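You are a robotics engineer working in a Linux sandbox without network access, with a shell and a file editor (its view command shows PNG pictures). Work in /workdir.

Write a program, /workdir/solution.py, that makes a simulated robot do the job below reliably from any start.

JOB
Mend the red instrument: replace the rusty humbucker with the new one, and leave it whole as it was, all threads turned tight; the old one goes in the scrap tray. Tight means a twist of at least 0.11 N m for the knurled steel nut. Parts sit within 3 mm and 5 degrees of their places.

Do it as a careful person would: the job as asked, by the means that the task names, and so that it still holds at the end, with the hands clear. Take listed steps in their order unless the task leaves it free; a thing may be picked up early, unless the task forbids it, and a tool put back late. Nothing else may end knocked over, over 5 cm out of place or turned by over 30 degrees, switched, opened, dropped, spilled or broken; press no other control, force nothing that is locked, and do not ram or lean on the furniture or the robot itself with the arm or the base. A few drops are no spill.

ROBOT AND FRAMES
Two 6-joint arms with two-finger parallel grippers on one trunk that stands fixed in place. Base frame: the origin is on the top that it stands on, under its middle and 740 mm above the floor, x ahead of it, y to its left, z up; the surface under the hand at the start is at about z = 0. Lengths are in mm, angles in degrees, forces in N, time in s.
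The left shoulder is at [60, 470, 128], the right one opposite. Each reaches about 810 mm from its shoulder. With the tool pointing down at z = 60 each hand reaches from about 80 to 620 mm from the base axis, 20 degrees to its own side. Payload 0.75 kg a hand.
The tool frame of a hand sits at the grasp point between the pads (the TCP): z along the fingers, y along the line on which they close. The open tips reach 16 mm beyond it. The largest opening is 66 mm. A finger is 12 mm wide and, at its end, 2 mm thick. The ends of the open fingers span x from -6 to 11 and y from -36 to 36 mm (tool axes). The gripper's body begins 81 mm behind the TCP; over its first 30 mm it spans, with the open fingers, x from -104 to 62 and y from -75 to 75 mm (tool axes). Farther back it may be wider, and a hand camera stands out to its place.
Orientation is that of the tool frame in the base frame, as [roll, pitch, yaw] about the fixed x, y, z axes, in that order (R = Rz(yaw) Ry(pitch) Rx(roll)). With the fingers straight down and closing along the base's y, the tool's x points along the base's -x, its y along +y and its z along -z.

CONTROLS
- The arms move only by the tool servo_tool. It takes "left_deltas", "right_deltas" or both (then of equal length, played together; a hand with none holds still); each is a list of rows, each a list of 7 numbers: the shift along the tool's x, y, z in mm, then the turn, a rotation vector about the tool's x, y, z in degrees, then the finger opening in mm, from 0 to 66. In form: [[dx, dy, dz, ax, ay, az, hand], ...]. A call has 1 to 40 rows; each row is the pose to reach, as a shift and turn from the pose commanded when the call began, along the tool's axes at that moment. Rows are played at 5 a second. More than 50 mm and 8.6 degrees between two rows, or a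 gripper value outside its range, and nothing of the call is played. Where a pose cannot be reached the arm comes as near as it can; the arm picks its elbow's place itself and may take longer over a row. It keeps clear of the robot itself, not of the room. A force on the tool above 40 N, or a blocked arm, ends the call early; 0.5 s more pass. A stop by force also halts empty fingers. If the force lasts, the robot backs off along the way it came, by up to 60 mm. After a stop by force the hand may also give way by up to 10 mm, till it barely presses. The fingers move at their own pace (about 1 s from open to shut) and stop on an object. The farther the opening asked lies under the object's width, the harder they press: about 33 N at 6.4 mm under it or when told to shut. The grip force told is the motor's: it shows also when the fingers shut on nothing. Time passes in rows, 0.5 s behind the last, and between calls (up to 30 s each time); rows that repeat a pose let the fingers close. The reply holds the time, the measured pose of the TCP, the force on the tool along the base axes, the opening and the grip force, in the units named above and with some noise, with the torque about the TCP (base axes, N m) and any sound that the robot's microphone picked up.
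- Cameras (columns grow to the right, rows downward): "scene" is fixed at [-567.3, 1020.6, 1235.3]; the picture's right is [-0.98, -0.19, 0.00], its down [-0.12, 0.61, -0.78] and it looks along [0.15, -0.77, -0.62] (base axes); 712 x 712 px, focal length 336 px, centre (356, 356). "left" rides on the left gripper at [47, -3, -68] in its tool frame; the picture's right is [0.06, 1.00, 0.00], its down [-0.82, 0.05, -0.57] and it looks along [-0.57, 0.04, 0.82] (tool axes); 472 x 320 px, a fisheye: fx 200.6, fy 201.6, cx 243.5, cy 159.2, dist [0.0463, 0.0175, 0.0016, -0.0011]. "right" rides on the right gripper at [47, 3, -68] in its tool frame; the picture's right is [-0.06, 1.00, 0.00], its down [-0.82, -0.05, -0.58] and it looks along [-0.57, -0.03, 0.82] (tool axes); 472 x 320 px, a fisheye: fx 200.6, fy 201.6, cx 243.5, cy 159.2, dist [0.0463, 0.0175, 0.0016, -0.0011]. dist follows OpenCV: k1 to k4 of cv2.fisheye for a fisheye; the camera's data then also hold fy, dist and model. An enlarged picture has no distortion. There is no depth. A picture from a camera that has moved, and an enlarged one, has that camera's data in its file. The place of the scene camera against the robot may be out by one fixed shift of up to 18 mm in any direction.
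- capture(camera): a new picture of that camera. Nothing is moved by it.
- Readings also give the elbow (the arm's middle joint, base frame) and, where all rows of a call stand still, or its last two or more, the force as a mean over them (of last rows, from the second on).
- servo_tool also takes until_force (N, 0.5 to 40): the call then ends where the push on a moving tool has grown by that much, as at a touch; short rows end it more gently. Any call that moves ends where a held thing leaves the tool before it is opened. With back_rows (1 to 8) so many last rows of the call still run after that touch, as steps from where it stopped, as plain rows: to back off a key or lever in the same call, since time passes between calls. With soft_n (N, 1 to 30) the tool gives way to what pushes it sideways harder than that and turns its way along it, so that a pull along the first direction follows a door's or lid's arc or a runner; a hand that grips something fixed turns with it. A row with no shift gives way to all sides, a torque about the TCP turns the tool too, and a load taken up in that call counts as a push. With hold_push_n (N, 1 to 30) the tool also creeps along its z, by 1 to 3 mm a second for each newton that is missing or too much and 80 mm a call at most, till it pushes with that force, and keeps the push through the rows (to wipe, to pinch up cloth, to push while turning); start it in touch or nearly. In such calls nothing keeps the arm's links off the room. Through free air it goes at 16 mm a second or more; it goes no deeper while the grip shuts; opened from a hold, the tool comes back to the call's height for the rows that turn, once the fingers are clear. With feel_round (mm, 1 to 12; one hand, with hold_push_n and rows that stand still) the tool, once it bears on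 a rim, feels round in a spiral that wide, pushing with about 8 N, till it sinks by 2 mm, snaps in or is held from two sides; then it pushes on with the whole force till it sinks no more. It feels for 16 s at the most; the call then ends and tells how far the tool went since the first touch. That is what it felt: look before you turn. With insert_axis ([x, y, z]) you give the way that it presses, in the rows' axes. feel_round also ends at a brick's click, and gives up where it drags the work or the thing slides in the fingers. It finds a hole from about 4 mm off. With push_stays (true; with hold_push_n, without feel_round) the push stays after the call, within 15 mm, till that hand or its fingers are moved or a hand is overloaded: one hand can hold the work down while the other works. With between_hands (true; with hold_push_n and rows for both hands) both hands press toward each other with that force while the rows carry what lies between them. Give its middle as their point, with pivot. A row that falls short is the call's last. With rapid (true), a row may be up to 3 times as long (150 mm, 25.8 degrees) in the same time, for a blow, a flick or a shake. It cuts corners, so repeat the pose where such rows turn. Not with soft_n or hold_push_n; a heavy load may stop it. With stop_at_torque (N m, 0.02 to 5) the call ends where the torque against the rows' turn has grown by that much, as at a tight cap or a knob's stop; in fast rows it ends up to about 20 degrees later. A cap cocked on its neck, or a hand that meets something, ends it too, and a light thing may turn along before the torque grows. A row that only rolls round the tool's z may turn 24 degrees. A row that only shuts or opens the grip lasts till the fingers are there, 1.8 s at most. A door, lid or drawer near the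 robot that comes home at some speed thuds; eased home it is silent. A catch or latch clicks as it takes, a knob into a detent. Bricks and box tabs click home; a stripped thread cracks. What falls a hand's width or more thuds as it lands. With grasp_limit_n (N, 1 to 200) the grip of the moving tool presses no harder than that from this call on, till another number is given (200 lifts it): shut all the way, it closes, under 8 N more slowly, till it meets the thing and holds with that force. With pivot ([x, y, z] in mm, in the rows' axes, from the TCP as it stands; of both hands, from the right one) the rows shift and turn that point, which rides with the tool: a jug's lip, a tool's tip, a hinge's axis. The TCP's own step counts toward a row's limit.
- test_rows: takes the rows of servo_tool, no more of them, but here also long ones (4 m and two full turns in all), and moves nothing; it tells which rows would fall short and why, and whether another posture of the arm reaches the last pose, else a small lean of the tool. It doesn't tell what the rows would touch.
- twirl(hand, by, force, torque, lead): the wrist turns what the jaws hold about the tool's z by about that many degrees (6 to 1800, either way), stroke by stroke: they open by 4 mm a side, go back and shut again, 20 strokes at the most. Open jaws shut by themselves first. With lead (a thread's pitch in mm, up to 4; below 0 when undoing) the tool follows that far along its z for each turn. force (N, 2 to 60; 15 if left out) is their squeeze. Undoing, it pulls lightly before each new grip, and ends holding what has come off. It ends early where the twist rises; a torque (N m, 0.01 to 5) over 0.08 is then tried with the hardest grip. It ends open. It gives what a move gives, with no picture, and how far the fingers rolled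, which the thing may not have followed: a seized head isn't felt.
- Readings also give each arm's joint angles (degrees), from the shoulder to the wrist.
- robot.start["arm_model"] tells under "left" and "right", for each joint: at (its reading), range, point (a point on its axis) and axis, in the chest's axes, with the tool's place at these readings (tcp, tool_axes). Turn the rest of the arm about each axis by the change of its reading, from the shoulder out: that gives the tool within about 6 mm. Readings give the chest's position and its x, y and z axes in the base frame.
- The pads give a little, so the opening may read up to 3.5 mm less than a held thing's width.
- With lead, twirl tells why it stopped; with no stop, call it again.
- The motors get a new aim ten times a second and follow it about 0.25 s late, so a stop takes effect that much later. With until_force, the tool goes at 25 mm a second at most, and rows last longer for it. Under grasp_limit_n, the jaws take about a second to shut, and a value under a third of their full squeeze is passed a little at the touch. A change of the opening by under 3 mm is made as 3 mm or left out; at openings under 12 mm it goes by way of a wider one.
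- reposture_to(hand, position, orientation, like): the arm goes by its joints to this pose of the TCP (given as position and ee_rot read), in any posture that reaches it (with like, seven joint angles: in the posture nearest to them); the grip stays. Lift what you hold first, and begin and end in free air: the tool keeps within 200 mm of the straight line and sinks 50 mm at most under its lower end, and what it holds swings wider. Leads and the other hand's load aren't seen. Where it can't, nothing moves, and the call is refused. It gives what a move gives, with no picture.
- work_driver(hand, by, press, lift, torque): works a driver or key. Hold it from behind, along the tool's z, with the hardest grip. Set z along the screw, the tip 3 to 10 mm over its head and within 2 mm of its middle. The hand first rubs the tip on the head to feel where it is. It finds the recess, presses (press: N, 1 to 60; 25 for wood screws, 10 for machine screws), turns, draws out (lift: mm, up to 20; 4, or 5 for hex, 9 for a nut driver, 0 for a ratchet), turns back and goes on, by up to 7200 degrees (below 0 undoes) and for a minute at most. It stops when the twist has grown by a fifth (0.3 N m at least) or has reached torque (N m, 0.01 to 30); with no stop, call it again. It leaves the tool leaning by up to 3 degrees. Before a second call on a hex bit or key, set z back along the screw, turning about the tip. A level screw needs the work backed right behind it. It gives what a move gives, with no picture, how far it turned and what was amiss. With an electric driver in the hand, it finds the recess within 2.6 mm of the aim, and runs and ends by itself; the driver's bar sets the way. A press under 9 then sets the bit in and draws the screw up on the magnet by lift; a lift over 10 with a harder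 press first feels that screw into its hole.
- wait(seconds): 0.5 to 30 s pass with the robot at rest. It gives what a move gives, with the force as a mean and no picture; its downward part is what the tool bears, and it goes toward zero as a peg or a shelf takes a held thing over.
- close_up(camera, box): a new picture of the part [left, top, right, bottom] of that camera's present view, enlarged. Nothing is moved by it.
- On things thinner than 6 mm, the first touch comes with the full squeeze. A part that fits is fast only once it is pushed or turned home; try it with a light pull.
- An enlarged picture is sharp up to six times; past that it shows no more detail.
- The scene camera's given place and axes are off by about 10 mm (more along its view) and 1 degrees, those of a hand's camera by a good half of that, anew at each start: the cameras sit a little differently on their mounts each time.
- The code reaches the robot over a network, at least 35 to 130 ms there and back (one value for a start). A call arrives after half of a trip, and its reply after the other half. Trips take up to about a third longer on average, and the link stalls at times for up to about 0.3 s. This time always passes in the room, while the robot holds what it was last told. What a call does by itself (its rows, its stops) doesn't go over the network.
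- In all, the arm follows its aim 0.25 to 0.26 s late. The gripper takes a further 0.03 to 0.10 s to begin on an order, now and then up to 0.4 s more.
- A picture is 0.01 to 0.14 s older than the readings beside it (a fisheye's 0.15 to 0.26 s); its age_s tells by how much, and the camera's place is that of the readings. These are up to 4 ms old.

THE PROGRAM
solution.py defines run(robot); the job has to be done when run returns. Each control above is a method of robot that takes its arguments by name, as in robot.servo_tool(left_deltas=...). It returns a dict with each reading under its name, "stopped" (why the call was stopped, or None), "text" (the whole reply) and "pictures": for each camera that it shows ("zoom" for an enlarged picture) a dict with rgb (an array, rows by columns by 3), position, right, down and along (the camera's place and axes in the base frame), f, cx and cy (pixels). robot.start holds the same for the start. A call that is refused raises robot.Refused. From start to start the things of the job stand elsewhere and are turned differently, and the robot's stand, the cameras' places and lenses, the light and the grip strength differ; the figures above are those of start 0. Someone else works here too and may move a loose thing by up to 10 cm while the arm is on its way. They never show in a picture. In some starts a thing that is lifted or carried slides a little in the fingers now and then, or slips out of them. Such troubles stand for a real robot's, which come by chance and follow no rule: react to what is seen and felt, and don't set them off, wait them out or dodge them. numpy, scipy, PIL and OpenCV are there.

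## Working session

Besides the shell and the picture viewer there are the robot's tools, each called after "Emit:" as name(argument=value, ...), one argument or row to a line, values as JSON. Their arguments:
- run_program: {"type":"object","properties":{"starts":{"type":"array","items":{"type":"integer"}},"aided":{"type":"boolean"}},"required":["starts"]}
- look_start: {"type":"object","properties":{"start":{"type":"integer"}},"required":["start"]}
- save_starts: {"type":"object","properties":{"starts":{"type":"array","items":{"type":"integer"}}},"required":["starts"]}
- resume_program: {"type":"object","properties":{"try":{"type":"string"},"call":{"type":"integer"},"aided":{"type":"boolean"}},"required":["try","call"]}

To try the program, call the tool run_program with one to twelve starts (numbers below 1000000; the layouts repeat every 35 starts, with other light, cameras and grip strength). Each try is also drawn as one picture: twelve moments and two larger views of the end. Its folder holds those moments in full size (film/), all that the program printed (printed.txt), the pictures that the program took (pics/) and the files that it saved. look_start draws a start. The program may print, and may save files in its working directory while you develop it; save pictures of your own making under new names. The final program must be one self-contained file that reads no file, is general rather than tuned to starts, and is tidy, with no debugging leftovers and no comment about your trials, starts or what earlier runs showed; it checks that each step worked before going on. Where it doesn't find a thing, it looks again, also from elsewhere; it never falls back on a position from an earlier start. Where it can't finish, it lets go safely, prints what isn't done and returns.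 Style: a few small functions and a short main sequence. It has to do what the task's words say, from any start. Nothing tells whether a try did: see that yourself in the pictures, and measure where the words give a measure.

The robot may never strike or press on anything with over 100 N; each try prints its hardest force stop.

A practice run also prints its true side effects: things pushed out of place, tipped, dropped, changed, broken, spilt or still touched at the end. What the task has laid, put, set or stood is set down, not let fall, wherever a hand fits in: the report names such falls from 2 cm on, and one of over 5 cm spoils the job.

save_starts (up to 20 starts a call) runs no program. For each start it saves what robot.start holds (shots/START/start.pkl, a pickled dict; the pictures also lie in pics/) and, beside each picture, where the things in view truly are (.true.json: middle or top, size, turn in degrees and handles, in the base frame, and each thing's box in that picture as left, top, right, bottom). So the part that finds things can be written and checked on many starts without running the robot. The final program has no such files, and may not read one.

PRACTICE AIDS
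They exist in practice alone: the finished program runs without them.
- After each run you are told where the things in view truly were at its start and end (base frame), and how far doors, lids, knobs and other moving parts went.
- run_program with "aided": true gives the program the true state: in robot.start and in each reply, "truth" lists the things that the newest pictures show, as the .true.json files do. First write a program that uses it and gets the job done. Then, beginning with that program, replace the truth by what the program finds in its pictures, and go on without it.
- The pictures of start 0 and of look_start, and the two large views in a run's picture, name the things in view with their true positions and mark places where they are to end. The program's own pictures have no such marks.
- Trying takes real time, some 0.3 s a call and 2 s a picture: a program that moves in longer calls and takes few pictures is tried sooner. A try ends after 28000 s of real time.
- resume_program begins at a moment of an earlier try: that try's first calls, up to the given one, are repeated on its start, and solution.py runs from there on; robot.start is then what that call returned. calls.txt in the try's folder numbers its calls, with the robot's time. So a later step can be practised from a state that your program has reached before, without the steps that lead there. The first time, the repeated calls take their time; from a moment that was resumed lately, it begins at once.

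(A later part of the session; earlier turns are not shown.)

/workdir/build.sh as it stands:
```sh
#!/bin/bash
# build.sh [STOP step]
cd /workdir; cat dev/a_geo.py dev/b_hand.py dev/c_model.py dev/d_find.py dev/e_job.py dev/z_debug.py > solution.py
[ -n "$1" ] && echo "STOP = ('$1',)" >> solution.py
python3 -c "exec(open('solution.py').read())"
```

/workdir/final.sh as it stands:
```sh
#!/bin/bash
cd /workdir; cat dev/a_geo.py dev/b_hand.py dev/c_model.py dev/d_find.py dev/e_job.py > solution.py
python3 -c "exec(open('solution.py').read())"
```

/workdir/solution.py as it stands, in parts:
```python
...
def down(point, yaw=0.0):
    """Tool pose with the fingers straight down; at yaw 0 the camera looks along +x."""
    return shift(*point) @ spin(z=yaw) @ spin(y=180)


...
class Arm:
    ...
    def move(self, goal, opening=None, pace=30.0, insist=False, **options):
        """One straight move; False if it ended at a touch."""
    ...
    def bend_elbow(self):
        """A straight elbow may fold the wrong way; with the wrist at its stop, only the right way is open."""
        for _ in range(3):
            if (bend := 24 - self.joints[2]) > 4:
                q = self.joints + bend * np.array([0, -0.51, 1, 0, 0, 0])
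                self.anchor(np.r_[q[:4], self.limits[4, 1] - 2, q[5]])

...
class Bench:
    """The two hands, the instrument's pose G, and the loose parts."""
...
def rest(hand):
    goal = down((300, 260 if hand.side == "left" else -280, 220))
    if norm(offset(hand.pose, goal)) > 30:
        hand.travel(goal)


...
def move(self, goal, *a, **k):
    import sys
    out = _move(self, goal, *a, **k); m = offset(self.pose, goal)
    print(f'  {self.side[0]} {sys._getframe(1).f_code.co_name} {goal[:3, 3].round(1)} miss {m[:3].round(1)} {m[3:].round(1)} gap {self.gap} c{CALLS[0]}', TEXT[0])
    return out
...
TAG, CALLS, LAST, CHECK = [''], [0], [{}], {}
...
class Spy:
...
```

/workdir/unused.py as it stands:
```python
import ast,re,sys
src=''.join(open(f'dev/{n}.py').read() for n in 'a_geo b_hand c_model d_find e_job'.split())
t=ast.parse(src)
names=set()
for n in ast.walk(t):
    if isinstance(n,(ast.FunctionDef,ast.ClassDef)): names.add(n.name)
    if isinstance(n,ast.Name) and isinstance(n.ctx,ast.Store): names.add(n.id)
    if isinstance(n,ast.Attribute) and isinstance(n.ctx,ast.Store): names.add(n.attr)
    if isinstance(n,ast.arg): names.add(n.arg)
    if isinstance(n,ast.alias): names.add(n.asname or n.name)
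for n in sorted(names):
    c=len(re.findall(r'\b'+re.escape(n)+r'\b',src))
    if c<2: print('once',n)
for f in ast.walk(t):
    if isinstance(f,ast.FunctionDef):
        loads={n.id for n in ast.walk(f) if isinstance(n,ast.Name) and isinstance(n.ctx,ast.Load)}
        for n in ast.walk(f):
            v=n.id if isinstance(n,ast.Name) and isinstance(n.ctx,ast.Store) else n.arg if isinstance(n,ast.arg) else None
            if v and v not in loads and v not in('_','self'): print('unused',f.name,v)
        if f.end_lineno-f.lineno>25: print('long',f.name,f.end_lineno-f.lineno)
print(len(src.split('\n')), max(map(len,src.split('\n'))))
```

Emit:
run_program(
  starts=[223,159],
  aided=true,
)

```text
start 223: the program crashed; ended at 60 s after 42 calls; force stops 0; side effects: none; picture: runs/093_start223/film.png
truly, at the start (base frame, mm): new humbucker middle [294.0, -349.0, 14.0], turned 15.0 degrees; scratch plate middle [349.0, 17.0, 58.0], turned -90.0 degrees; knurled steel nut middle [277.0, 65.0, 56.0], turned -90.0 degrees; knurled steel nut middle [270.0, 15.0, 56.0], turned -90.0 degrees; knurled steel nut middle [266.0, -33.0, 56.0], turned -90.0 degrees; dome knob middle [277.0, 65.0, 71.0], turned -90.0 degrees; dome knob middle [270.0, 15.0, 71.0], turned -90.0 degrees; rusty humbucker middle [366.0, -13.0, 50.0], turned -90.0 degrees; scrap tray top [431.0, -416.0, 4.0], turned -88.0 degrees; scrap tray middle [431.0, -416.0, 15.0], turned -88.0 degrees; leaflet middle [597.0, -64.0, 133.0], turned -87.0 degrees; folded teal t-shirt middle [324.0, -648.0, 31.0], turned -89.0 degrees; folded teal t-shirt middle [327.0, -644.0, 10.0], turned -91.0 degrees; bass tuner middle [202.0, 325.0, 28.0], turned -92.0 degrees
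truly, at the end (base frame, mm): new humbucker middle [294.0, -349.0, 14.0], turned 15.0 degrees; scratch plate middle [349.0, 17.0, 58.0], turned -90.0 degrees; knurled steel nut middle [277.0, 65.0, 56.0], turned -90.0 degrees; knurled steel nut middle [270.0, 15.0, 56.0], turned -90.0 degrees; knurled steel nut middle [266.0, -33.0, 56.0], turned -90.0 degrees; dome knob middle [277.0, 65.0, 71.0], turned -90.0 degrees; dome knob middle [270.0, 15.0, 71.0], turned -90.0 degrees; rusty humbucker middle [366.0, -13.0, 50.0], turned -90.0 degrees; scrap tray top [431.0, -416.0, 4.0], turned -88.0 degrees; leaflet middle [597.0, -64.0, 133.0], turned -87.0 degrees; scrap tray middle [431.0, -416.0, 15.0], turned -88.0 degrees; bass tuner middle [202.0, 325.0, 28.0], turned -92.0 degrees; folded teal t-shirt middle [324.0, -648.0, 31.0], turned -89.0 degrees; folded teal t-shirt middle [327.0, -644.0, 10.0], turned -91.0 degrees
0.1 -0.1] gap 66.0 c21 
    rest [ 41.3  -7.5 100.   -0.2  87.6  41.4] [300.5 259.6 220.1]
  l run at [393.9  74.2 233.8] j6 49.6 F [-3.3, 4.2, -1.7] Tz 0.03 gap 66.0 c24 left hand out of reach, approached as far as the arm can: row 1 (row 1: the arm is stretched; short by 12.0 mm and 0.0 degrees)
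e 12 z 0 from [ 49.9  45.3  17.6  -0.1 118.4  49.6] [393.9  74.2 233.8]
    bent [ 49.9  43.3  23.9  -0.2 123.3  49.6] [375.5  96.1 225.4]
  l travel [300. 260. 220.] miss [ 0.3  0.2 -0.1] [ 0.2 -0.   0.2] gap 66.0 c26 
  l travel [300. 260. 220.] miss [ 0.8 -1.   0.1] [-0.1  0.   0.2] gap 66.0 c27 
    rest [ 41.2  -7.7 100.4  -0.1  87.5  40.9] [299.2 261.  219.9]
  l run at [393.7  75.3 237.7] j6 49.6 F [-0.5, 1.7, 0.3] Tz 0.01 gap 66.0 c30 left hand out of reach, approached as far as the arm can: row 1 (row 1: the arm is stretched; short by 11.0 mm and 0.0 degrees)
e 9 z 0 from [ 49.8  44.1  21.7  -0.1 116.1  49.7] [394.7  73.9 225.2]
    bent [ 49.8  44.1  21.7  -0.1 116.1  49.7] [394.7  73.9 225.2]
  l travel [300. 260. 220.] miss [-1.2 -0.3 -0.4] [-0.1  0.   0.1] gap 66.0 c32 
  l travel [300. 260. 220.] miss [ 1.   0.3 -0.5] [ 0.2 -0.1 -0. ] gap 66.0 c33 
    rest [ 41.2  -7.7 100.2   0.2  87.5  41.2] [299.  259.7 220.5]
  l run at [420.7  42.8 152.5] j6 49.8 F [-1.8, 2.1, 0.7] Tz 0.0 gap 66.0 c36 left hand out of reach, approached as far as the arm can: row 1 (row 1: the arm is stretched; short by 11.0 mm and 0.0 degrees)
e 11 z 9 from [ 49.8  56.   13.4   0.  111.7  49.8] [420.7  42.8 152.5]
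    bent [ 49.8  52.7  22.5  -0.1 124.4  49.8] [381.2  89.8 151.1]
  l travel [300. 260. 220.] miss [-0.1 -0.4 -0.4] [-0.1  0.1  0.1] gap 66.0 c38 
  l travel [300. 260. 220.] miss [ 0.1 -0.2 -0.3] [-0.  -0.  -0.1] gap 66.0 c39 
    rest [ 41.1  -7.6 100.2   0.1  87.5  41.2] [299.9 260.2 220.3]
Traceback (most recent call last):
  File "solution.py", line 1946, in run
    M = h.aim; h.play([shift(8, -8, 0) @ M] * 4, until_force=30)
               ~~~~~~^^^^^^^^^^^^^^^^^^^^^^^^^^^^^^^^^^^^^^^^^^^
  File "solution.py", line 1838, in rows
    out = _rows(self, *a, **k); TEXT[0] = extra(out)[:150]
  File "solution.py", line 514, in play
    raise Blocked(f"the {self.side} hand fell short of its goal")
<run_path>.Blocked: the left hand fell short of its goal

start 159: the program crashed; ended at 60 s after 43 calls; force stops 0; side effects: none; picture: runs/093_start159/film.png
truly, at the start (base frame, mm): new humbucker middle [193.0, -292.0, 14.0], turned -137.0 degrees; scratch plate middle [349.0, 17.0, 58.0], turned -90.0 degrees; knurled steel nut middle [277.0, 65.0, 56.0], turned -90.0 degrees; knurled steel nut middle [270.0, 15.0, 56.0], turned -90.0 degrees; knurled steel nut middle [266.0, -33.0, 56.0], turned -90.0 degrees; dome knob middle [277.0, 65.0, 71.0], turned -90.0 degrees; dome knob middle [270.0, 15.0, 71.0], turned -90.0 degrees; rusty humbucker middle [366.0, -13.0, 50.0], turned -90.0 degrees; scrap tray top [410.0, -386.0, 4.0], turned -97.0 degrees; scrap tray middle [410.0, -386.0, 15.0], turned -97.0 degrees; leaflet middle [617.0, -127.0, 133.0], turned -85.0 degrees; bass tuner middle [202.0, 325.0, 28.0], turned -92.0 degrees
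truly, at the end (base frame, mm): new humbucker middle [193.0, -292.0, 14.0], turned -137.0 degrees; scratch plate middle [349.0, 17.0, 58.0], turned -90.0 degrees; knurled steel nut middle [277.0, 65.0, 56.0], turned -90.0 degrees; knurled steel nut middle [270.0, 15.0, 56.0], turned -90.0 degrees; knurled steel nut middle [266.0, -33.0, 56.0], turned -90.0 degrees; dome knob middle [277.0, 65.0, 71.0], turned -90.0 degrees; dome knob middle [270.0, 15.0, 71.0], turned -90.0 degrees; rusty humbucker middle [366.0, -13.0, 50.0], turned -90.0 degrees; scrap tray top [410.0, -386.0, 4.0], turned -97.0 degrees; leaflet middle [617.0, -127.0, 133.0], turned -85.0 degrees; scrap tray middle [410.0, -386.0, 15.0], turned -97.0 degrees; bass tuner middle [202.0, 325.0, 28.0], turned -92.0 degrees
0.2 -0.   0. ] gap 66.0 c21 
    rest [ 41.   -7.5 100.1  -0.1  87.6  41. ] [301.2 261.1 220. ]
  l run at [393.7  75.2 242.2] j6 49.8 F [-3.8, 4.4, -2.4] Tz -0.02 gap 66.0 c24 left hand out of reach, approached as far as the arm can: row 1 (row 1: the arm is stretched; short by 11.0 mm and 0.0 degrees)
e 12 z 0 from [ 49.9  45.7  14.9  -0.1 119.7  49.8] [393.7  75.2 242.2]
    bent [ 49.9  42.5  23.2   0.  122.8  49.9] [376.3  95.1 235.3]
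  l travel [300. 260. 220.] miss [ 2.6 -0.8 -1.7] [-0.3 -0.   0. ] gap 66.0 c26 
  l travel [300. 260. 220.] miss [1.3 0.8 0.1] [-0. -0.  0.] gap 66.0 c27 
    rest [ 41.5  -7.7 100.4   0.   87.4  41.4] [298.7 259.2 219.9]
  l run at [394.7  73.4 235.3] j6 49.9 F [-2.6, 1.8, 0.0] Tz -0.06 gap 66.0 c30 left hand out of reach, approached as far as the arm can: row 1 (row 1: the arm is stretched; short by 11.0 mm and 0.0 degrees)
e 9 z 0 from [ 49.9  45.9  18.6   0.  118.2  49.9] [394.   73.6 223.4]
    bent [ 49.9  44.9  23.2   0.1 122.7  50. ] [378.8  91.5 214.2]
  l travel [300. 260. 220.] miss [-1.1 -0.2  0.9] [ 0.  -0.4 -0.2] gap 66.0 c33 
  l travel [300. 260. 220.] miss [-0.6 -1.2 -0.1] [-0.  -0.  -0.2] gap 66.0 c34 
    rest [ 41.   -7.6 100.2   0.   87.5  41.1] [300.6 261.2 220.1]
  l run at [420.8  42.1 152. ] j6 49.7 F [-2.9, 3.1, -0.1] Tz 0.03 gap 66.0 c37 left hand out of reach, approached as far as the arm can: row 1 (row 1: the arm is stretched; short by 12.0 mm and 0.0 degrees)
e 11 z 9 from [ 49.9  56.3  12.9   0.  111.8  49.7] [420.8  42.1 152. ]
    bent [ 49.9  52.4  23.1   0.  122.4  49.8] [384.1  85.2 149.5]
  l travel [300. 260. 220.] miss [ 0.3 -0.1  1. ] [-0.1  0.   0.3] gap 66.0 c39 
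  l travel [300. 260. 220.] miss [-0.1  0.2 -0.7] [0.2 0.1 0. ] gap 66.0 c40 
    rest [ 41.2  -7.7 100.2   0.1  87.3  41.1] [300.1 259.8 220.7]
Traceback (most recent call last):
  File "solution.py", line 1946, in run
    M = h.aim; h.play([shift(8, -8, 0) @ M] * 4, until_force=30)
               ~~~~~~^^^^^^^^^^^^^^^^^^^^^^^^^^^^^^^^^^^^^^^^^^^
  File "solution.py", line 1838, in rows
    out = _rows(self, *a, **k); TEXT[0] = extra(out)[:150]
  File "solution.py", line 514, in play
    raise Blocked(f"the {self.side} hand fell short of its goal")
<run_path>.Blocked: the left hand fell short of its goal
```

```bash
cd /workdir && for s in 223 159; do grep -E "from|bent|rest|FAIL|Error|Trace" runs/093_start$s/printed.txt | cut -c1-200 | head -40; done
```

```text
start from [ 63.8  47.9  11.3   0.  121.7  63.5] [288.7   6.5 239.4]
    bent [ 63.8  43.1  23.5   0.  123.9  63.4] [275.6  33.1 228.7]
    rest [ 41.2  -7.5 100.4   0.   87.4  41.2] [299.6 260.2 218.7]
e 11 z 0 from [ 49.8  45.5  17.4   0.  118.3  49.7] [394.6  73.8 233. ]
    bent [ 49.8  43.4  23.8   0.1 123.5  49.7] [375.2  96.6 225.2]
    rest [ 41.2  -7.5 100.3  -0.1  87.5  41.5] [299.7 260.4 218.5]
e 10 z 0 from [ 49.9  46.7  14.4  -0.1 120.   49.8] [393.6  74.2 235.8]
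    bent [ 49.9  44.3  21.5  -0.1 124.8  49.8] [375.3  96.3 227.4]
    rest [ 41.3  -7.5 100.   -0.2  87.6  41.4] [300.5 259.6 220.1]
e 12 z 0 from [ 49.9  45.3  17.6  -0.1 118.4  49.6] [393.9  74.2 233.8]
    bent [ 49.9  43.3  23.9  -0.2 123.3  49.6] [375.5  96.1 225.4]
    rest [ 41.2  -7.7 100.4  -0.1  87.5  40.9] [299.2 261.  219.9]
e 9 z 0 from [ 49.8  44.1  21.7  -0.1 116.1  49.7] [394.7  73.9 225.2]
    bent [ 49.8  44.1  21.7  -0.1 116.1  49.7] [394.7  73.9 225.2]
    rest [ 41.2  -7.7 100.2   0.2  87.5  41.2] [299.  259.7 220.5]
e 11 z 9 from [ 49.8  56.   13.4   0.  111.7  49.8] [420.7  42.8 152.5]
    bent [ 49.8  52.7  22.5  -0.1 124.4  49.8] [381.2  89.8 151.1]
    rest [ 41.1  -7.6 100.2   0.1  87.5  41.2] [299.9 260.2 220.3]
Traceback (most recent call last):
start from [ 62.8  46.3  10.1   0.  126.1  62.4] [288.6  26.  258.5]
    bent [ 62.7  39.8  24.3  -0.1 123.5  62.5] [280.6  42.2 253.1]
    rest [ 41.1  -7.4 100.   -0.2  87.7  41.2] [300.8 260.5 220.1]
e 11 z 0 from [ 49.8  47.3  12.8  -0.2 120.8  49.9] [394.6  74.8 237. ]
    bent [ 49.8  42.7  23.6  -0.1 122.7  50. ] [376.8  95.2 231.4]
    rest [ 40.9  -7.5 100.2   0.2  87.5  41. ] [300.6 260.4 219.7]
e 10 z 0 from [ 49.8  45.6  15.9   0.1 119.3  49.7] [393.1  75.4 238.8]
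    bent [ 49.8  43.3  22.4   0.1 122.6  49.8] [378.5  92.5 231.3]
    rest [ 41.   -7.5 100.1  -0.1  87.6  41. ] [301.2 261.1 220. ]
e 12 z 0 from [ 49.9  45.7  14.9  -0.1 119.7  49.8] [393.7  75.2 242.2]
    bent [ 49.9  42.5  23.2   0.  122.8  49.9] [376.3  95.1 235.3]
    rest [ 41.5  -7.7 100.4   0.   87.4  41.4] [298.7 259.2 219.9]
e 9 z 0 from [ 49.9  45.9  18.6   0.  118.2  49.9] [394.   73.6 223.4]
    bent [ 49.9  44.9  23.2   0.1 122.7  50. ] [378.8  91.5 214.2]
    rest [ 41.   -7.6 100.2   0.   87.5  41.1] [300.6 261.2 220.1]
e 11 z 9 from [ 49.9  56.3  12.9   0.  111.8  49.7] [420.8  42.1 152. ]
    bent [ 49.9  52.4  23.1   0.  122.4  49.8] [384.1  85.2 149.5]
    rest [ 41.2  -7.7 100.2   0.1  87.3  41.1] [300.1 259.8 220.7]
Traceback (most recent call last):
```

```bash
cd /workdir && ./build.sh find && cat >> solution.py <<'E'
def run(robot):
    job = Bench(Spy(robot)); h = job.left
    try: h.move(down((300, 260, 220)))
    except Failed as e: print('FAIL', e)
    print('from', h.joints, h.read[:3, 3]); h.bend_elbow(); print('    bent', h.joints, h.read[:3, 3], CALLS[0])
    try: rest(h)
    except Failed as e: print('    FAIL', e)
    print('    rest', h.joints, h.read[:3, 3]); print('\n' * 3000)
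E
```

```text
(no output)
```

Emit:
run_program(
  starts=[223],
  aided=true,
)

```text
start 223: the program ran to its end; ended at 16 s after 11 calls; force stops 0; side effects: none; picture: runs/094_start223/film.png
truly, at the start (base frame, mm): new humbucker middle [294.0, -349.0, 14.0], turned 15.0 degrees; scratch plate middle [349.0, 17.0, 58.0], turned -90.0 degrees; knurled steel nut middle [277.0, 65.0, 56.0], turned -90.0 degrees; knurled steel nut middle [270.0, 15.0, 56.0], turned -90.0 degrees; knurled steel nut middle [266.0, -33.0, 56.0], turned -90.0 degrees; dome knob middle [277.0, 65.0, 71.0], turned -90.0 degrees; dome knob middle [270.0, 15.0, 71.0], turned -90.0 degrees; rusty humbucker middle [366.0, -13.0, 50.0], turned -90.0 degrees; scrap tray top [431.0, -416.0, 4.0], turned -88.0 degrees; scrap tray middle [431.0, -416.0, 15.0], turned -88.0 degrees; leaflet middle [597.0, -64.0, 133.0], turned -87.0 degrees; folded teal t-shirt middle [324.0, -648.0, 31.0], turned -89.0 degrees; folded teal t-shirt middle [327.0, -644.0, 10.0], turned -91.0 degrees; bass tuner middle [202.0, 325.0, 28.0], turned -92.0 degrees
truly, at the end (base frame, mm): new humbucker middle [294.0, -349.0, 14.0], turned 15.0 degrees; scratch plate middle [349.0, 17.0, 58.0], turned -90.0 degrees; knurled steel nut middle [277.0, 65.0, 56.0], turned -90.0 degrees; knurled steel nut middle [270.0, 15.0, 56.0], turned -90.0 degrees; knurled steel nut middle [266.0, -33.0, 56.0], turned -90.0 degrees; dome knob middle [277.0, 65.0, 71.0], turned -90.0 degrees; dome knob middle [270.0, 15.0, 71.0], turned -90.0 degrees; rusty humbucker middle [366.0, -13.0, 50.0], turned -90.0 degrees; scrap tray top [431.0, -416.0, 4.0], turned -88.0 degrees; bass tuner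 middle [202.0, 325.0, 28.0], turned -92.0 degrees; scrap tray middle [431.0, -416.0, 15.0], turned -88.0 degrees; bass tuner middle [204.0, 440.0, 28.0], turned -88.0 degrees; leaflet middle [597.0, -64.0, 133.0], turned -87.0 degrees; bass neck middle [415.0, 566.0, 13.0], turned -90.0 degrees; bass tuner middle [201.0, 555.0, 28.0], turned -94.0 degrees; folded teal t-shirt middle [324.0, -648.0, 31.0], turned -89.0 degrees
```

```bash
cd /workdir && grep -E "from|bent|rest|FAIL|Error|Trace" runs/094_start223/printed.txt | cut -c1-200 | head -40
```

```text
FAIL the left hand met something on its way
from [ 46.1  51.1   2.3   0.7 126.6  46.8] [413.6 100.2 249.1]
    bent [ 46.1  41.7  23.6   0.7 124.3  46.7] [394.2 120.4 241.1] 3
    rest [ 41.3  -7.6 100.5   0.   87.2  41.1] [299.7 260.1 218.5]
```

```bash
cd /workdir && ./final.sh && python3 unused.py; wc -l solution.py; awk 'length>120' solution.py | wc -l; grep -nE "open\(|pickle|truth|DEV|start [0-9]" solution.py; rm -rf dev_095; cp -r dev dev_095; cp solution.py solution_095.py
```

```text
long fit 27
unused any_tone b
unused fingers_model eye
unused plate_model view
unused body_model eye
unused body_model view
unused posts_model eye
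unused posts_model view
unused new_model view
unused rusty_model view
unused nut_model view
unused knob_model view
unused tray_model view
long scrap_rusty 26
1789 120
1788 solution.py
0
```

Emit:
run_program(
  starts=[227,228,229,230,231,232,233,234,235,236,237,238],
)

```text
start 227: the program ran to its end; ended at 1545 s after 1287 calls; force stops 0; side effects: none; picture: runs/095_start227/film.png
truly, at the start (base frame, mm): new humbucker middle [150.0, -329.0, 14.0], turned -108.0 degrees; scratch plate middle [349.0, 17.0, 58.0], turned -90.0 degrees; knurled steel nut middle [277.0, 65.0, 56.0], turned -90.0 degrees; knurled steel nut middle [270.0, 15.0, 56.0], turned -90.0 degrees; knurled steel nut middle [266.0, -33.0, 56.0], turned -90.0 degrees; dome knob middle [277.0, 65.0, 71.0], turned -90.0 degrees; dome knob middle [270.0, 15.0, 71.0], turned -90.0 degrees; rusty humbucker middle [366.0, -13.0, 50.0], turned -90.0 degrees; scrap tray top [343.0, -373.0, 4.0], turned -65.0 degrees; scrap tray middle [343.0, -373.0, 15.0], turned -65.0 degrees; leaflet middle [602.0, -60.0, 133.0], turned -82.0 degrees; folded teal t-shirt middle [324.0, -648.0, 31.0], turned -89.0 degrees; folded teal t-shirt middle [327.0, -644.0, 10.0], turned -91.0 degrees; bass tuner middle [202.0, 325.0, 28.0], turned -92.0 degrees
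truly, at the end (base frame, mm): new humbucker middle [366.0, -13.0, 50.0], turned -90.0 degrees; scratch plate middle [349.0, 16.0, 58.0], turned -90.0 degrees; knurled steel nut middle [277.0, 65.0, 56.0], turned -110.0 degrees; knurled steel nut middle [270.0, 15.0, 56.0], turned 43.0 degrees; knurled steel nut middle [266.0, -33.0, 56.0], turned -95.0 degrees; dome knob middle [277.0, 65.0, 71.0], turned -76.0 degrees; dome knob middle [270.0, 15.0, 71.0], turned -83.0 degrees; rusty humbucker middle [328.0, -381.0, 18.0], turned -156.0 degrees; scrap tray top [343.0, -373.0, 4.0], turned -65.0 degrees; scrap tray middle [343.0, -373.0, 15.0], turned -65.0 degrees; bass tuner middle [202.0, 325.0, 28.0], turned -92.0 degrees; bass tuner middle [204.0, 440.0, 28.0], turned -88.0 degrees; bass neck middle [415.0, 566.0, 13.0], turned -90.0 degrees; bass tuner middle [201.0, 555.0, 28.0], turned -94.0 degrees; leaflet middle [602.0, -60.0, 133.0], turned -82.0 degrees; folded teal t-shirt middle [324.0, -648.0, 31.0], turned -89.0 degrees
Trying again: the nut is not where it was
The humbucker is replaced and the instrument is whole again.

start 228: the program ran to its end; ended at 1564 s after 1497 calls; force stops 0; side effects: none; picture: runs/095_start228/film.png
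truly, at the start (base frame, mm): new humbucker middle [61.0, -158.0, 14.0], turned 154.0 degrees; scratch plate middle [349.0, 17.0, 58.0], turned -90.0 degrees; knurled steel nut middle [277.0, 65.0, 56.0], turned -90.0 degrees; knurled steel nut middle [270.0, 15.0, 56.0], turned -90.0 degrees; knurled steel nut middle [266.0, -33.0, 56.0], turned -90.0 degrees; dome knob middle [277.0, 65.0, 71.0], turned -90.0 degrees; dome knob middle [270.0, 15.0, 71.0], turned -90.0 degrees; rusty humbucker middle [366.0, -13.0, 50.0], turned -90.0 degrees; scrap tray top [320.0, -390.0, 4.0], turned 10.0 degrees; bass neck middle [415.0, 566.0, 13.0], turned -90.0 degrees; scrap tray middle [320.0, -390.0, 15.0], turned 10.0 degrees; bass tuner middle [204.0, 440.0, 28.0], turned -88.0 degrees; bass tuner middle [201.0, 555.0, 28.0], turned -94.0 degrees; leaflet middle [601.0, -168.0, 133.0], turned -91.0 degrees; bass tuner middle [202.0, 325.0, 28.0], turned -92.0 degrees; bass tuner middle [204.0, 670.0, 28.0], turned -87.0 degrees
truly, at the end (base frame, mm): new humbucker middle [367.0, -13.0, 50.0], turned -90.0 degrees; scratch plate middle [350.0, 16.0, 58.0], turned -90.0 degrees; knurled steel nut middle [277.0, 65.0, 56.0], turned -99.0 degrees; knurled steel nut middle [270.0, 15.0, 56.0], turned -136.0 degrees; knurled steel nut middle [266.0, -33.0, 56.0], turned -72.0 degrees; dome knob middle [277.0, 65.0, 71.0], turned -69.0 degrees; dome knob middle [270.0, 15.0, 71.0], turned -81.0 degrees; rusty humbucker middle [312.0, -389.0, 18.0], turned -169.0 degrees; scrap tray top [320.0, -390.0, 4.0], turned 10.0 degrees; scrap tray middle [320.0, -390.0, 15.0], turned 10.0 degrees; bass tuner middle [202.0, 325.0, 28.0], turned -92.0 degrees; bass tuner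 middle [204.0, 440.0, 28.0], turned -88.0 degrees; leaflet middle [601.0, -168.0, 133.0], turned -91.0 degrees; bass neck middle [415.0, 566.0, 13.0], turned -90.0 degrees; bass tuner middle [201.0, 555.0, 28.0], turned -94.0 degrees; folded teal t-shirt middle [324.0, -648.0, 31.0], turned -89.0 degrees
Trying again: the knob is not where it was
The humbucker is replaced and the instrument is whole again.

start 229: the program ran to its end; ended at 1535 s after 1214 calls; force stops 0; side effects: none; picture: runs/095_start229/film.png
truly, at the start (base frame, mm): new humbucker middle [193.0, -292.0, 14.0], turned -137.0 degrees; scratch plate middle [349.0, 17.0, 58.0], turned -90.0 degrees; knurled steel nut middle [270.0, 15.0, 56.0], turned -90.0 degrees; knurled steel nut middle [266.0, -33.0, 56.0], turned -90.0 degrees; dome knob middle [277.0, 65.0, 71.0], turned -90.0 degrees; dome knob middle [270.0, 15.0, 71.0], turned -90.0 degrees; rusty humbucker middle [366.0, -13.0, 50.0], turned -90.0 degrees; scrap tray top [410.0, -386.0, 4.0], turned -97.0 degrees; scrap tray middle [410.0, -386.0, 15.0], turned -97.0 degrees; leaflet middle [617.0, -127.0, 133.0], turned -85.0 degrees; folded teal t-shirt middle [324.0, -648.0, 31.0], turned -89.0 degrees; bass tuner middle [202.0, 325.0, 28.0], turned -92.0 degrees; folded teal t-shirt middle [327.0, -644.0, 10.0], turned -91.0 degrees
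truly, at the end (base frame, mm): new humbucker middle [366.0, -13.0, 50.0], turned -90.0 degrees; scratch plate middle [350.0, 16.0, 58.0], turned -90.0 degrees; knurled steel nut middle [277.0, 65.0, 56.0], turned -97.0 degrees; knurled steel nut middle [270.0, 15.0, 56.0], turned -152.0 degrees; knurled steel nut middle [266.0, -33.0, 56.0], turned 177.0 degrees; dome knob middle [277.0, 65.0, 71.0], turned -88.0 degrees; dome knob middle [270.0, 15.0, 71.0], turned -91.0 degrees; rusty humbucker middle [403.0, -382.0, 18.0], turned 175.0 degrees; scrap tray top [410.0, -386.0, 4.0], turned -97.0 degrees; bass tuner middle [202.0, 325.0, 28.0], turned -92.0 degrees; scrap tray middle [410.0, -386.0, 15.0], turned -97.0 degrees; bass tuner middle [204.0, 440.0, 28.0], turned -88.0 degrees; bass neck middle [415.0, 566.0, 13.0], turned -90.0 degrees; leaflet middle [617.0, -127.0, 133.0], turned -85.0 degrees; bass tuner middle [201.0, 555.0, 28.0], turned -94.0 degrees; folded teal t-shirt middle [324.0, -648.0, 31.0], turned -89.0 degrees
The humbucker is replaced and the instrument is whole again.

start 230: the program ran to its end; ended at 1579 s after 1297 calls; force stops 0; side effects: none; picture: runs/095_start230/film.png
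truly, at the start (base frame, mm): new humbucker middle [122.0, -244.0, 14.0], turned 13.0 degrees; scratch plate middle [349.0, 17.0, 58.0], turned -90.0 degrees; knurled steel nut middle [277.0, 65.0, 56.0], turned -90.0 degrees; knurled steel nut middle [270.0, 15.0, 56.0], turned -90.0 degrees; knurled steel nut middle [266.0, -33.0, 56.0], turned -90.0 degrees; dome knob middle [277.0, 65.0, 71.0], turned -90.0 degrees; dome knob middle [270.0, 15.0, 71.0], turned -90.0 degrees; rusty humbucker middle [366.0, -13.0, 50.0], turned -90.0 degrees; scrap tray top [355.0, -352.0, 4.0], turned 168.0 degrees; scrap tray middle [355.0, -352.0, 15.0], turned 168.0 degrees; leaflet middle [610.0, -57.0, 133.0], turned -93.0 degrees; bass tuner middle [202.0, 325.0, 28.0], turned -92.0 degrees
truly, at the end (base frame, mm): new humbucker middle [366.0, -13.0, 50.0], turned 90.0 degrees; scratch plate middle [350.0, 16.0, 58.0], turned -90.0 degrees; knurled steel nut middle [277.0, 65.0, 56.0], turned 24.0 degrees; knurled steel nut middle [270.0, 15.0, 56.0], turned -143.0 degrees; knurled steel nut middle [266.0, -33.0, 56.0], turned -95.0 degrees; dome knob middle [277.0, 65.0, 71.0], turned -89.0 degrees; dome knob middle [270.0, 15.0, 71.0], turned 90.0 degrees; rusty humbucker middle [349.0, -353.0, 18.0], turned 164.0 degrees; scrap tray top [355.0, -352.0, 4.0], turned 168.0 degrees; scrap tray middle [355.0, -352.0, 15.0], turned 168.0 degrees; bass tuner middle [202.0, 325.0, 28.0], turned -92.0 degrees; bass tuner middle [204.0, 440.0, 28.0], turned -88.0 degrees; bass neck middle [415.0, 566.0, 13.0], turned -90.0 degrees; bass tuner middle [201.0, 555.0, 28.0], turned -94.0 degrees; leaflet middle [610.0, -57.0, 133.0], turned -93.0 degrees; folded teal t-shirt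 middle [324.0, -648.0, 31.0], turned -89.0 degrees
Trying again: the rusty humbucker slipped out of the fingers
The humbucker is replaced and the instrument is whole again.

start 231: the program ran to its end; ended at 1561 s after 1256 calls; force stops 0; side effects: none; picture: runs/095_start231/film.png
truly, at the start (base frame, mm): new humbucker middle [256.0, -347.0, 14.0], turned -135.0 degrees; scratch plate middle [349.0, 17.0, 58.0], turned -90.0 degrees; knurled steel nut middle [277.0, 65.0, 56.0], turned -90.0 degrees; knurled steel nut middle [270.0, 15.0, 56.0], turned -90.0 degrees; knurled steel nut middle [266.0, -33.0, 56.0], turned -90.0 degrees; dome knob middle [277.0, 65.0, 71.0], turned -90.0 degrees; dome knob middle [270.0, 15.0, 71.0], turned -90.0 degrees; rusty humbucker middle [366.0, -13.0, 50.0], turned -90.0 degrees; scrap tray top [518.0, -422.0, 4.0], turned -81.0 degrees; bass neck middle [415.0, 566.0, 13.0], turned -90.0 degrees; bass tuner middle [204.0, 440.0, 28.0], turned -88.0 degrees; scrap tray middle [518.0, -422.0, 15.0], turned -81.0 degrees; bass tuner middle [201.0, 555.0, 28.0], turned -94.0 degrees; bass tuner middle [202.0, 325.0, 28.0], turned -92.0 degrees; bass tuner middle [204.0, 670.0, 28.0], turned -87.0 degrees; leaflet middle [605.0, 757.0, 133.0], turned -90.0 degrees
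truly, at the end (base frame, mm): new humbucker middle [366.0, -12.0, 50.0], turned -90.0 degrees; scratch plate middle [349.0, 17.0, 58.0], turned -90.0 degrees; knurled steel nut middle [277.0, 65.0, 56.0], turned -94.0 degrees; knurled steel nut middle [270.0, 15.0, 56.0], turned -110.0 degrees; knurled steel nut middle [266.0, -33.0, 56.0], turned -69.0 degrees; dome knob middle [277.0, 65.0, 71.0], turned -87.0 degrees; dome knob middle [270.0, 15.0, 71.0], turned -91.0 degrees; rusty humbucker middle [502.0, -422.0, 18.0], turned -171.0 degrees; scrap tray top [518.0, -421.0, 4.0], turned -81.0 degrees; bass tuner middle [202.0, 325.0, 28.0], turned -92.0 degrees; bass tuner middle [204.0, 440.0, 28.0], turned -88.0 degrees; scrap tray middle [518.0, -421.0, 15.0], turned -81.0 degrees; bass neck middle [415.0, 566.0, 13.0], turned -90.0 degrees; bass tuner middle [201.0, 555.0, 28.0], turned -94.0 degrees; leaflet middle [609.0, -71.0, 133.0], turned -91.0 degrees; folded teal t-shirt middle [324.0, -648.0, 31.0], turned -89.0 degrees
The humbucker is replaced and the instrument is whole again.

start 232: the program ran to its end; ended at 1470 s after 1129 calls; force stops 0; side effects: none; picture: runs/095_start232/film.png
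truly, at the start (base frame, mm): new humbucker middle [160.0, -305.0, 14.0], turned -173.0 degrees; scratch plate middle [349.0, 17.0, 58.0], turned -90.0 degrees; knurled steel nut middle [266.0, -33.0, 56.0], turned -90.0 degrees; dome knob middle [277.0, 65.0, 71.0], turned -90.0 degrees; dome knob middle [270.0, 15.0, 71.0], turned -90.0 degrees; rusty humbucker middle [366.0, -13.0, 50.0], turned -90.0 degrees; scrap tray top [382.0, -352.0, 4.0], turned -70.0 degrees; scrap tray middle [382.0, -352.0, 15.0], turned -70.0 degrees; leaflet middle [609.0, -187.0, 133.0], turned -86.0 degrees; folded teal t-shirt middle [324.0, -648.0, 31.0], turned -89.0 degrees; folded teal t-shirt middle [327.0, -644.0, 10.0], turned -91.0 degrees; bass tuner middle [202.0, 325.0, 28.0], turned -92.0 degrees
truly, at the end (base frame, mm): new humbucker middle [366.0, -13.0, 50.0], turned -90.0 degrees; scratch plate middle [350.0, 16.0, 58.0], turned -90.0 degrees; knurled steel nut middle [277.0, 65.0, 56.0], turned -88.0 degrees; knurled steel nut middle [270.0, 15.0, 56.0], turned -96.0 degrees; knurled steel nut middle [266.0, -33.0, 56.0], turned -87.0 degrees; dome knob middle [277.0, 65.0, 71.0], turned -71.0 degrees; dome knob middle [270.0, 15.0, 71.0], turned -88.0 degrees; rusty humbucker middle [374.0, -350.0, 18.0], turned -157.0 degrees; scrap tray top [382.0, -352.0, 4.0], turned -70.0 degrees; scrap tray middle [382.0, -352.0, 15.0], turned -70.0 degrees; bass tuner middle [202.0, 325.0, 28.0], turned -92.0 degrees; bass tuner middle [204.0, 440.0, 28.0], turned -88.0 degrees; leaflet middle [609.0, -187.0, 133.0], turned -86.0 degrees; bass neck middle [415.0, 566.0, 13.0], turned -90.0 degrees; bass tuner middle [201.0, 555.0, 28.0], turned -94.0 degrees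; folded teal t-shirt middle [324.0, -648.0, 31.0], turned -89.0 degrees
The humbucker is replaced and the instrument is whole again.

start 233: the program ran to its end; ended at 1476 s after 1212 calls; force stops 0; side effects: none; picture: runs/095_start233/film.png
truly, at the start (base frame, mm): new humbucker middle [178.0, -193.0, 14.0], turned -15.0 degrees; scratch plate middle [349.0, 17.0, 58.0], turned -90.0 degrees; knurled steel nut middle [270.0, 15.0, 56.0], turned -90.0 degrees; knurled steel nut middle [266.0, -33.0, 56.0], turned -90.0 degrees; dome knob middle [277.0, 65.0, 71.0], turned -90.0 degrees; dome knob middle [270.0, 15.0, 71.0], turned -90.0 degrees; rusty humbucker middle [366.0, -13.0, 50.0], turned -90.0 degrees; scrap tray top [377.0, -407.0, 4.0], turned -102.0 degrees; scrap tray middle [377.0, -407.0, 15.0], turned -102.0 degrees; leaflet middle [612.0, -87.0, 133.0], turned -93.0 degrees; bass tuner middle [202.0, 325.0, 28.0], turned -92.0 degrees; folded teal t-shirt middle [324.0, -648.0, 31.0], turned -89.0 degrees; folded teal t-shirt middle [327.0, -644.0, 10.0], turned -91.0 degrees
truly, at the end (base frame, mm): new humbucker middle [366.0, -13.0, 50.0], turned -90.0 degrees; scratch plate middle [350.0, 16.0, 58.0], turned -90.0 degrees; knurled steel nut middle [277.0, 65.0, 56.0], turned -117.0 degrees; knurled steel nut middle [270.0, 15.0, 56.0], turned -93.0 degrees; knurled steel nut middle [266.0, -33.0, 56.0], turned -85.0 degrees; dome knob middle [277.0, 65.0, 71.0], turned -88.0 degrees; dome knob middle [270.0, 15.0, 71.0], turned -95.0 degrees; rusty humbucker middle [371.0, -403.0, 18.0], turned 168.0 degrees; scrap tray top [377.0, -407.0, 4.0], turned -102.0 degrees; bass tuner middle [202.0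, 325.0, 28.0], turned -92.0 degrees; scrap tray middle [377.0, -407.0, 15.0], turned -102.0 degrees; bass tuner middle [204.0, 440.0, 28.0], turned -88.0 degrees; bass neck middle [415.0, 566.0, 13.0], turned -90.0 degrees; leaflet middle [612.0, -87.0, 133.0], turned -93.0 degrees; bass tuner middle [201.0, 555.0, 28.0], turned -94.0 degrees; folded teal t-shirt middle [324.0, -648.0, 31.0], turned -89.0 degrees
The humbucker is replaced and the instrument is whole again.

start 234: the program ran to its end; ended at 1443 s after 1202 calls; force stops 0; side effects: none; picture: runs/095_start234/film.png
truly, at the start (base frame, mm): new humbucker middle [165.0, -306.0, 14.0], turned -22.0 degrees; scratch plate middle [349.0, 17.0, 58.0], turned -90.0 degrees; knurled steel nut middle [277.0, 65.0, 56.0], turned -90.0 degrees; knurled steel nut middle [270.0, 15.0, 56.0], turned -90.0 degrees; knurled steel nut middle [266.0, -33.0, 56.0], turned -90.0 degrees; dome knob middle [277.0, 65.0, 71.0], turned -90.0 degrees; dome knob middle [270.0, 15.0, 71.0], turned -90.0 degrees; rusty humbucker middle [366.0, -13.0, 50.0], turned -90.0 degrees; scrap tray top [310.0, -365.0, 4.0], turned -85.0 degrees; scrap tray middle [310.0, -365.0, 15.0], turned -85.0 degrees; leaflet middle [615.0, -94.0, 133.0], turned -87.0 degrees; bass tuner middle [202.0, 325.0, 28.0], turned -92.0 degrees; folded teal t-shirt middle [324.0, -648.0, 31.0], turned -89.0 degrees; folded teal t-shirt middle [327.0, -644.0, 10.0], turned -91.0 degrees
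truly, at the end (base frame, mm): new humbucker middle [366.0, -13.0, 50.0], turned -90.0 degrees; scratch plate middle [350.0, 16.0, 58.0], turned -90.0 degrees; knurled steel nut middle [277.0, 65.0, 56.0], turned -111.0 degrees; knurled steel nut middle [270.0, 15.0, 56.0], turned -101.0 degrees; knurled steel nut middle [266.0, -33.0, 56.0], turned -158.0 degrees; dome knob middle [277.0, 65.0, 71.0], turned -89.0 degrees; dome knob middle [270.0, 15.0, 71.0], turned -94.0 degrees; rusty humbucker middle [300.0, -372.0, 18.0], turned -176.0 degrees; scrap tray top [310.0, -365.0, 4.0], turned -85.0 degrees; scrap tray middle [310.0, -365.0, 15.0], turned -85.0 degrees; bass tuner middle [202.0, 325.0, 28.0], turned -92.0 degrees; bass tuner middle [204.0, 440.0, 28.0], turned -88.0 degrees; bass neck middle [415.0, 566.0, 13.0], turned -90.0 degrees; leaflet middle [615.0, -94.0, 133.0], turned -87.0 degrees; bass tuner middle [201.0, 555.0, 28.0], turned -94.0 degrees; folded teal t-shirt middle [324.0, -648.0, 31.0], turned -89.0 degrees
The humbucker is replaced and the instrument is whole again.

start 235: the program ran to its end; ended at 1495 s after 1228 calls; force stops 0; side effects: none; picture: runs/095_start235/film.png
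truly, at the start (base frame, mm): new humbucker middle [278.0, -338.0, 14.0], turned -149.0 degrees; scratch plate middle [349.0, 17.0, 58.0], turned -90.0 degrees; knurled steel nut middle [277.0, 65.0, 56.0], turned -90.0 degrees; knurled steel nut middle [270.0, 15.0, 56.0], turned -90.0 degrees; knurled steel nut middle [266.0, -33.0, 56.0], turned -90.0 degrees; dome knob middle [277.0, 65.0, 71.0], turned -90.0 degrees; dome knob middle [270.0, 15.0, 71.0], turned -90.0 degrees; rusty humbucker middle [366.0, -13.0, 50.0], turned -90.0 degrees; scrap tray top [401.0, -413.0, 4.0], turned -89.0 degrees; bass neck middle [415.0, 566.0, 13.0], turned -90.0 degrees; bass tuner middle [204.0, 440.0, 28.0], turned -88.0 degrees; bass tuner middle [201.0, 555.0, 28.0], turned -94.0 degrees; bass tuner middle [202.0, 325.0, 28.0], turned -92.0 degrees; bass tuner middle [204.0, 670.0, 28.0], turned -87.0 degrees; scrap tray middle [401.0, -413.0, 15.0], turned -89.0 degrees; leaflet middle [605.0, 757.0, 133.0], turned -90.0 degrees
truly, at the end (base frame, mm): new humbucker middle [366.0, -13.0, 50.0], turned -90.0 degrees; scratch plate middle [349.0, 16.0, 58.0], turned -90.0 degrees; knurled steel nut middle [277.0, 65.0, 56.0], turned 177.0 degrees; knurled steel nut middle [270.0, 15.0, 56.0], turned -139.0 degrees; knurled steel nut middle [266.0, -33.0, 56.0], turned -98.0 degrees; dome knob middle [277.0, 65.0, 71.0], turned -93.0 degrees; dome knob middle [270.0, 15.0, 71.0], turned -91.0 degrees; rusty humbucker middle [385.0, -418.0, 18.0], turned -180.0 degrees; scrap tray top [401.0, -413.0, 4.0], turned -89.0 degrees; bass tuner middle [202.0, 325.0, 28.0], turned -92.0 degrees; scrap tray middle [401.0, -413.0, 15.0], turned -89.0 degrees; bass tuner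 middle [204.0, 440.0, 28.0], turned -88.0 degrees; leaflet middle [600.0, -157.0, 133.0], turned -90.0 degrees; bass neck middle [415.0, 566.0, 13.0], turned -90.0 degrees; bass tuner middle [201.0, 555.0, 28.0], turned -94.0 degrees; folded teal t-shirt middle [324.0, -648.0, 31.0], turned -89.0 degrees
Trying again: the new humbucker is not where it was
The humbucker is replaced and the instrument is whole again.

start 236: the program ran to its end; ended at 61 s after 52 calls; force stops 0; side effects: none; picture: runs/095_start236/film.png
truly, at the start (base frame, mm): new humbucker middle [131.0, -136.0, 14.0], turned -167.0 degrees; scratch plate middle [349.0, 17.0, 58.0], turned -90.0 degrees; knurled steel nut middle [277.0, 65.0, 56.0], turned -90.0 degrees; knurled steel nut middle [270.0, 15.0, 56.0], turned -90.0 degrees; knurled steel nut middle [266.0, -33.0, 56.0], turned -90.0 degrees; dome knob middle [277.0, 65.0, 71.0], turned -90.0 degrees; dome knob middle [270.0, 15.0, 71.0], turned -90.0 degrees; rusty humbucker middle [366.0, -13.0, 50.0], turned -90.0 degrees; scrap tray top [400.0, -354.0, 4.0], turned -57.0 degrees; scrap tray middle [400.0, -354.0, 15.0], turned -57.0 degrees; leaflet middle [620.0, -129.0, 133.0], turned -93.0 degrees; bass tuner middle [202.0, 325.0, 28.0], turned -92.0 degrees
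truly, at the end (base frame, mm): new humbucker middle [131.0, -136.0, 14.0], turned -167.0 degrees; scratch plate middle [349.0, 17.0, 58.0], turned -90.0 degrees; knurled steel nut middle [277.0, 65.0, 56.0], turned -90.0 degrees; knurled steel nut middle [270.0, 15.0, 56.0], turned -90.0 degrees; knurled steel nut middle [266.0, -33.0, 56.0], turned -90.0 degrees; dome knob middle [277.0, 65.0, 71.0], turned -90.0 degrees; dome knob middle [270.0, 15.0, 71.0], turned -90.0 degrees; rusty humbucker middle [366.0, -13.0, 50.0], turned -90.0 degrees; scrap tray top [400.0, -354.0, 4.0], turned -57.0 degrees; scrap tray middle [400.0, -354.0, 15.0], turned -57.0 degrees; bass tuner middle [202.0, 325.0, 28.0], turned -92.0 degrees; bass tuner middle [204.0, 440.0, 28.0], turned -88.0 degrees; leaflet middle [620.0, -129.0, 133.0], turned -93.0 degrees; bass neck middle [415.0, 566.0, 13.0], turned -90.0 degrees; folded teal t-shirt middle [324.0, -648.0, 31.0], turned -89.0 degrees; folded teal t-shirt middle [327.0, -644.0, 10.0], turned -91.0 degrees
Stopped: the red instrument is nowhere to be seen. Not done: find the instrument; find the scrap tray and the new humbucker; pull knob 1 off; pull knob 2 off; undo nut 1; undo nut 2; undo nut 3; lift the scratch plate; lay the rusty humbucker in the scrap tray; set the new humbucker in; put the scratch plate back; do nut 1 up tight; do nut 2 up tight; do nut 3 up tight; push knob 1 on; push knob 2 on; clear the hands

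start 237: the program ran to its end; ended at 1656 s after 1347 calls; force stops 0; side effects: none; picture: runs/095_start237/film.png
truly, at the start (base frame, mm): new humbucker middle [191.0, 10.0, 14.0], turned -4.0 degrees; scratch plate middle [349.0, 17.0, 58.0], turned -90.0 degrees; knurled steel nut middle [277.0, 65.0, 56.0], turned -90.0 degrees; knurled steel nut middle [270.0, 15.0, 56.0], turned -90.0 degrees; knurled steel nut middle [266.0, -33.0, 56.0], turned -90.0 degrees; dome knob middle [277.0, 65.0, 71.0], turned -90.0 degrees; dome knob middle [270.0, 15.0, 71.0], turned -90.0 degrees; rusty humbucker middle [366.0, -13.0, 50.0], turned -90.0 degrees; scrap tray top [204.0, -309.0, 4.0], turned 125.0 degrees; scrap tray middle [204.0, -309.0, 15.0], turned 125.0 degrees; leaflet middle [605.0, -102.0, 133.0], turned -87.0 degrees; bass tuner middle [202.0, 325.0, 28.0], turned -92.0 degrees
truly, at the end (base frame, mm): new humbucker middle [366.0, -13.0, 50.0], turned -90.0 degrees; scratch plate middle [350.0, 16.0, 58.0], turned -90.0 degrees; knurled steel nut middle [277.0, 65.0, 56.0], turned -110.0 degrees; knurled steel nut middle [270.0, 15.0, 56.0], turned -149.0 degrees; knurled steel nut middle [266.0, -33.0, 56.0], turned -35.0 degrees; dome knob middle [277.0, 65.0, 71.0], turned -92.0 degrees; dome knob middle [270.0, 15.0, 71.0], turned -92.0 degrees; rusty humbucker middle [194.0, -316.0, 18.0], turned -145.0 degrees; scrap tray top [204.0, -309.0, 4.0], turned 125.0 degrees; scrap tray middle [204.0, -309.0, 15.0], turned 125.0 degrees; bass tuner middle [202.0, 325.0, 28.0], turned -92.0 degrees; bass tuner middle [204.0, 440.0, 28.0], turned -88.0 degrees; bass neck middle [415.0, 566.0, 13.0], turned -90.0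 degrees; leaflet middle [605.0, -102.0, 133.0], turned -87.0 degrees; folded teal t-shirt middle [324.0, -648.0, 31.0], turned -89.0 degrees; folded teal t-shirt middle [327.0, -644.0, 10.0], turned -91.0 degrees
Trying again: the nut is not where it was
The humbucker is replaced and the instrument is whole again.

start 238: the program ran to its end; ended at 1492 s after 1361 calls; force stops 0; side effects: none; picture: runs/095_start238/film.png
truly, at the start (base frame, mm): new humbucker middle [94.0, -134.0, 14.0], turned 3.0 degrees; scratch plate middle [349.0, 17.0, 58.0], turned -90.0 degrees; knurled steel nut middle [277.0, 65.0, 56.0], turned -90.0 degrees; knurled steel nut middle [266.0, -33.0, 56.0], turned -90.0 degrees; dome knob middle [277.0, 65.0, 71.0], turned -90.0 degrees; dome knob middle [270.0, 15.0, 71.0], turned -90.0 degrees; rusty humbucker middle [366.0, -13.0, 50.0], turned -90.0 degrees; scrap tray top [297.0, -423.0, 4.0], turned -90.0 degrees; scrap tray middle [297.0, -423.0, 15.0], turned -90.0 degrees; leaflet middle [627.0, -78.0, 133.0], turned -91.0 degrees; bass tuner middle [202.0, 325.0, 28.0], turned -92.0 degrees
truly, at the end (base frame, mm): new humbucker middle [366.0, -13.0, 50.0], turned -90.0 degrees; scratch plate middle [349.0, 16.0, 58.0], turned -90.0 degrees; knurled steel nut middle [277.0, 65.0, 56.0], turned -70.0 degrees; knurled steel nut middle [270.0, 15.0, 56.0], turned -114.0 degrees; knurled steel nut middle [266.0, -33.0, 56.0], turned -94.0 degrees; dome knob middle [277.0, 65.0, 71.0], turned -78.0 degrees; dome knob middle [270.0, 15.0, 71.0], turned -92.0 degrees; rusty humbucker middle [283.0, -426.0, 18.0], turned 179.0 degrees; scrap tray top [297.0, -423.0, 4.0], turned -90.0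 degrees; bass tuner middle [202.0, 325.0, 28.0], turned -92.0 degrees; scrap tray middle [297.0, -423.0, 15.0], turned -90.0 degrees; bass tuner middle [204.0, 440.0, 28.0], turned -88.0 degrees; bass neck middle [415.0, 566.0, 13.0], turned -90.0 degrees; bass tuner middle [201.0, 555.0, 28.0], turned -94.0 degrees; leaflet middle [627.0, -78.0, 133.0], turned -91.0 degrees; folded teal t-shirt middle [324.0, -648.0, 31.0], turned -89.0 degrees
Trying again: the knob slipped out of the fingers
The humbucker is replaced and the instrument is whole again.
```

```bash
cd /workdir; ./build.sh pull0
```

```text
(no output)
```

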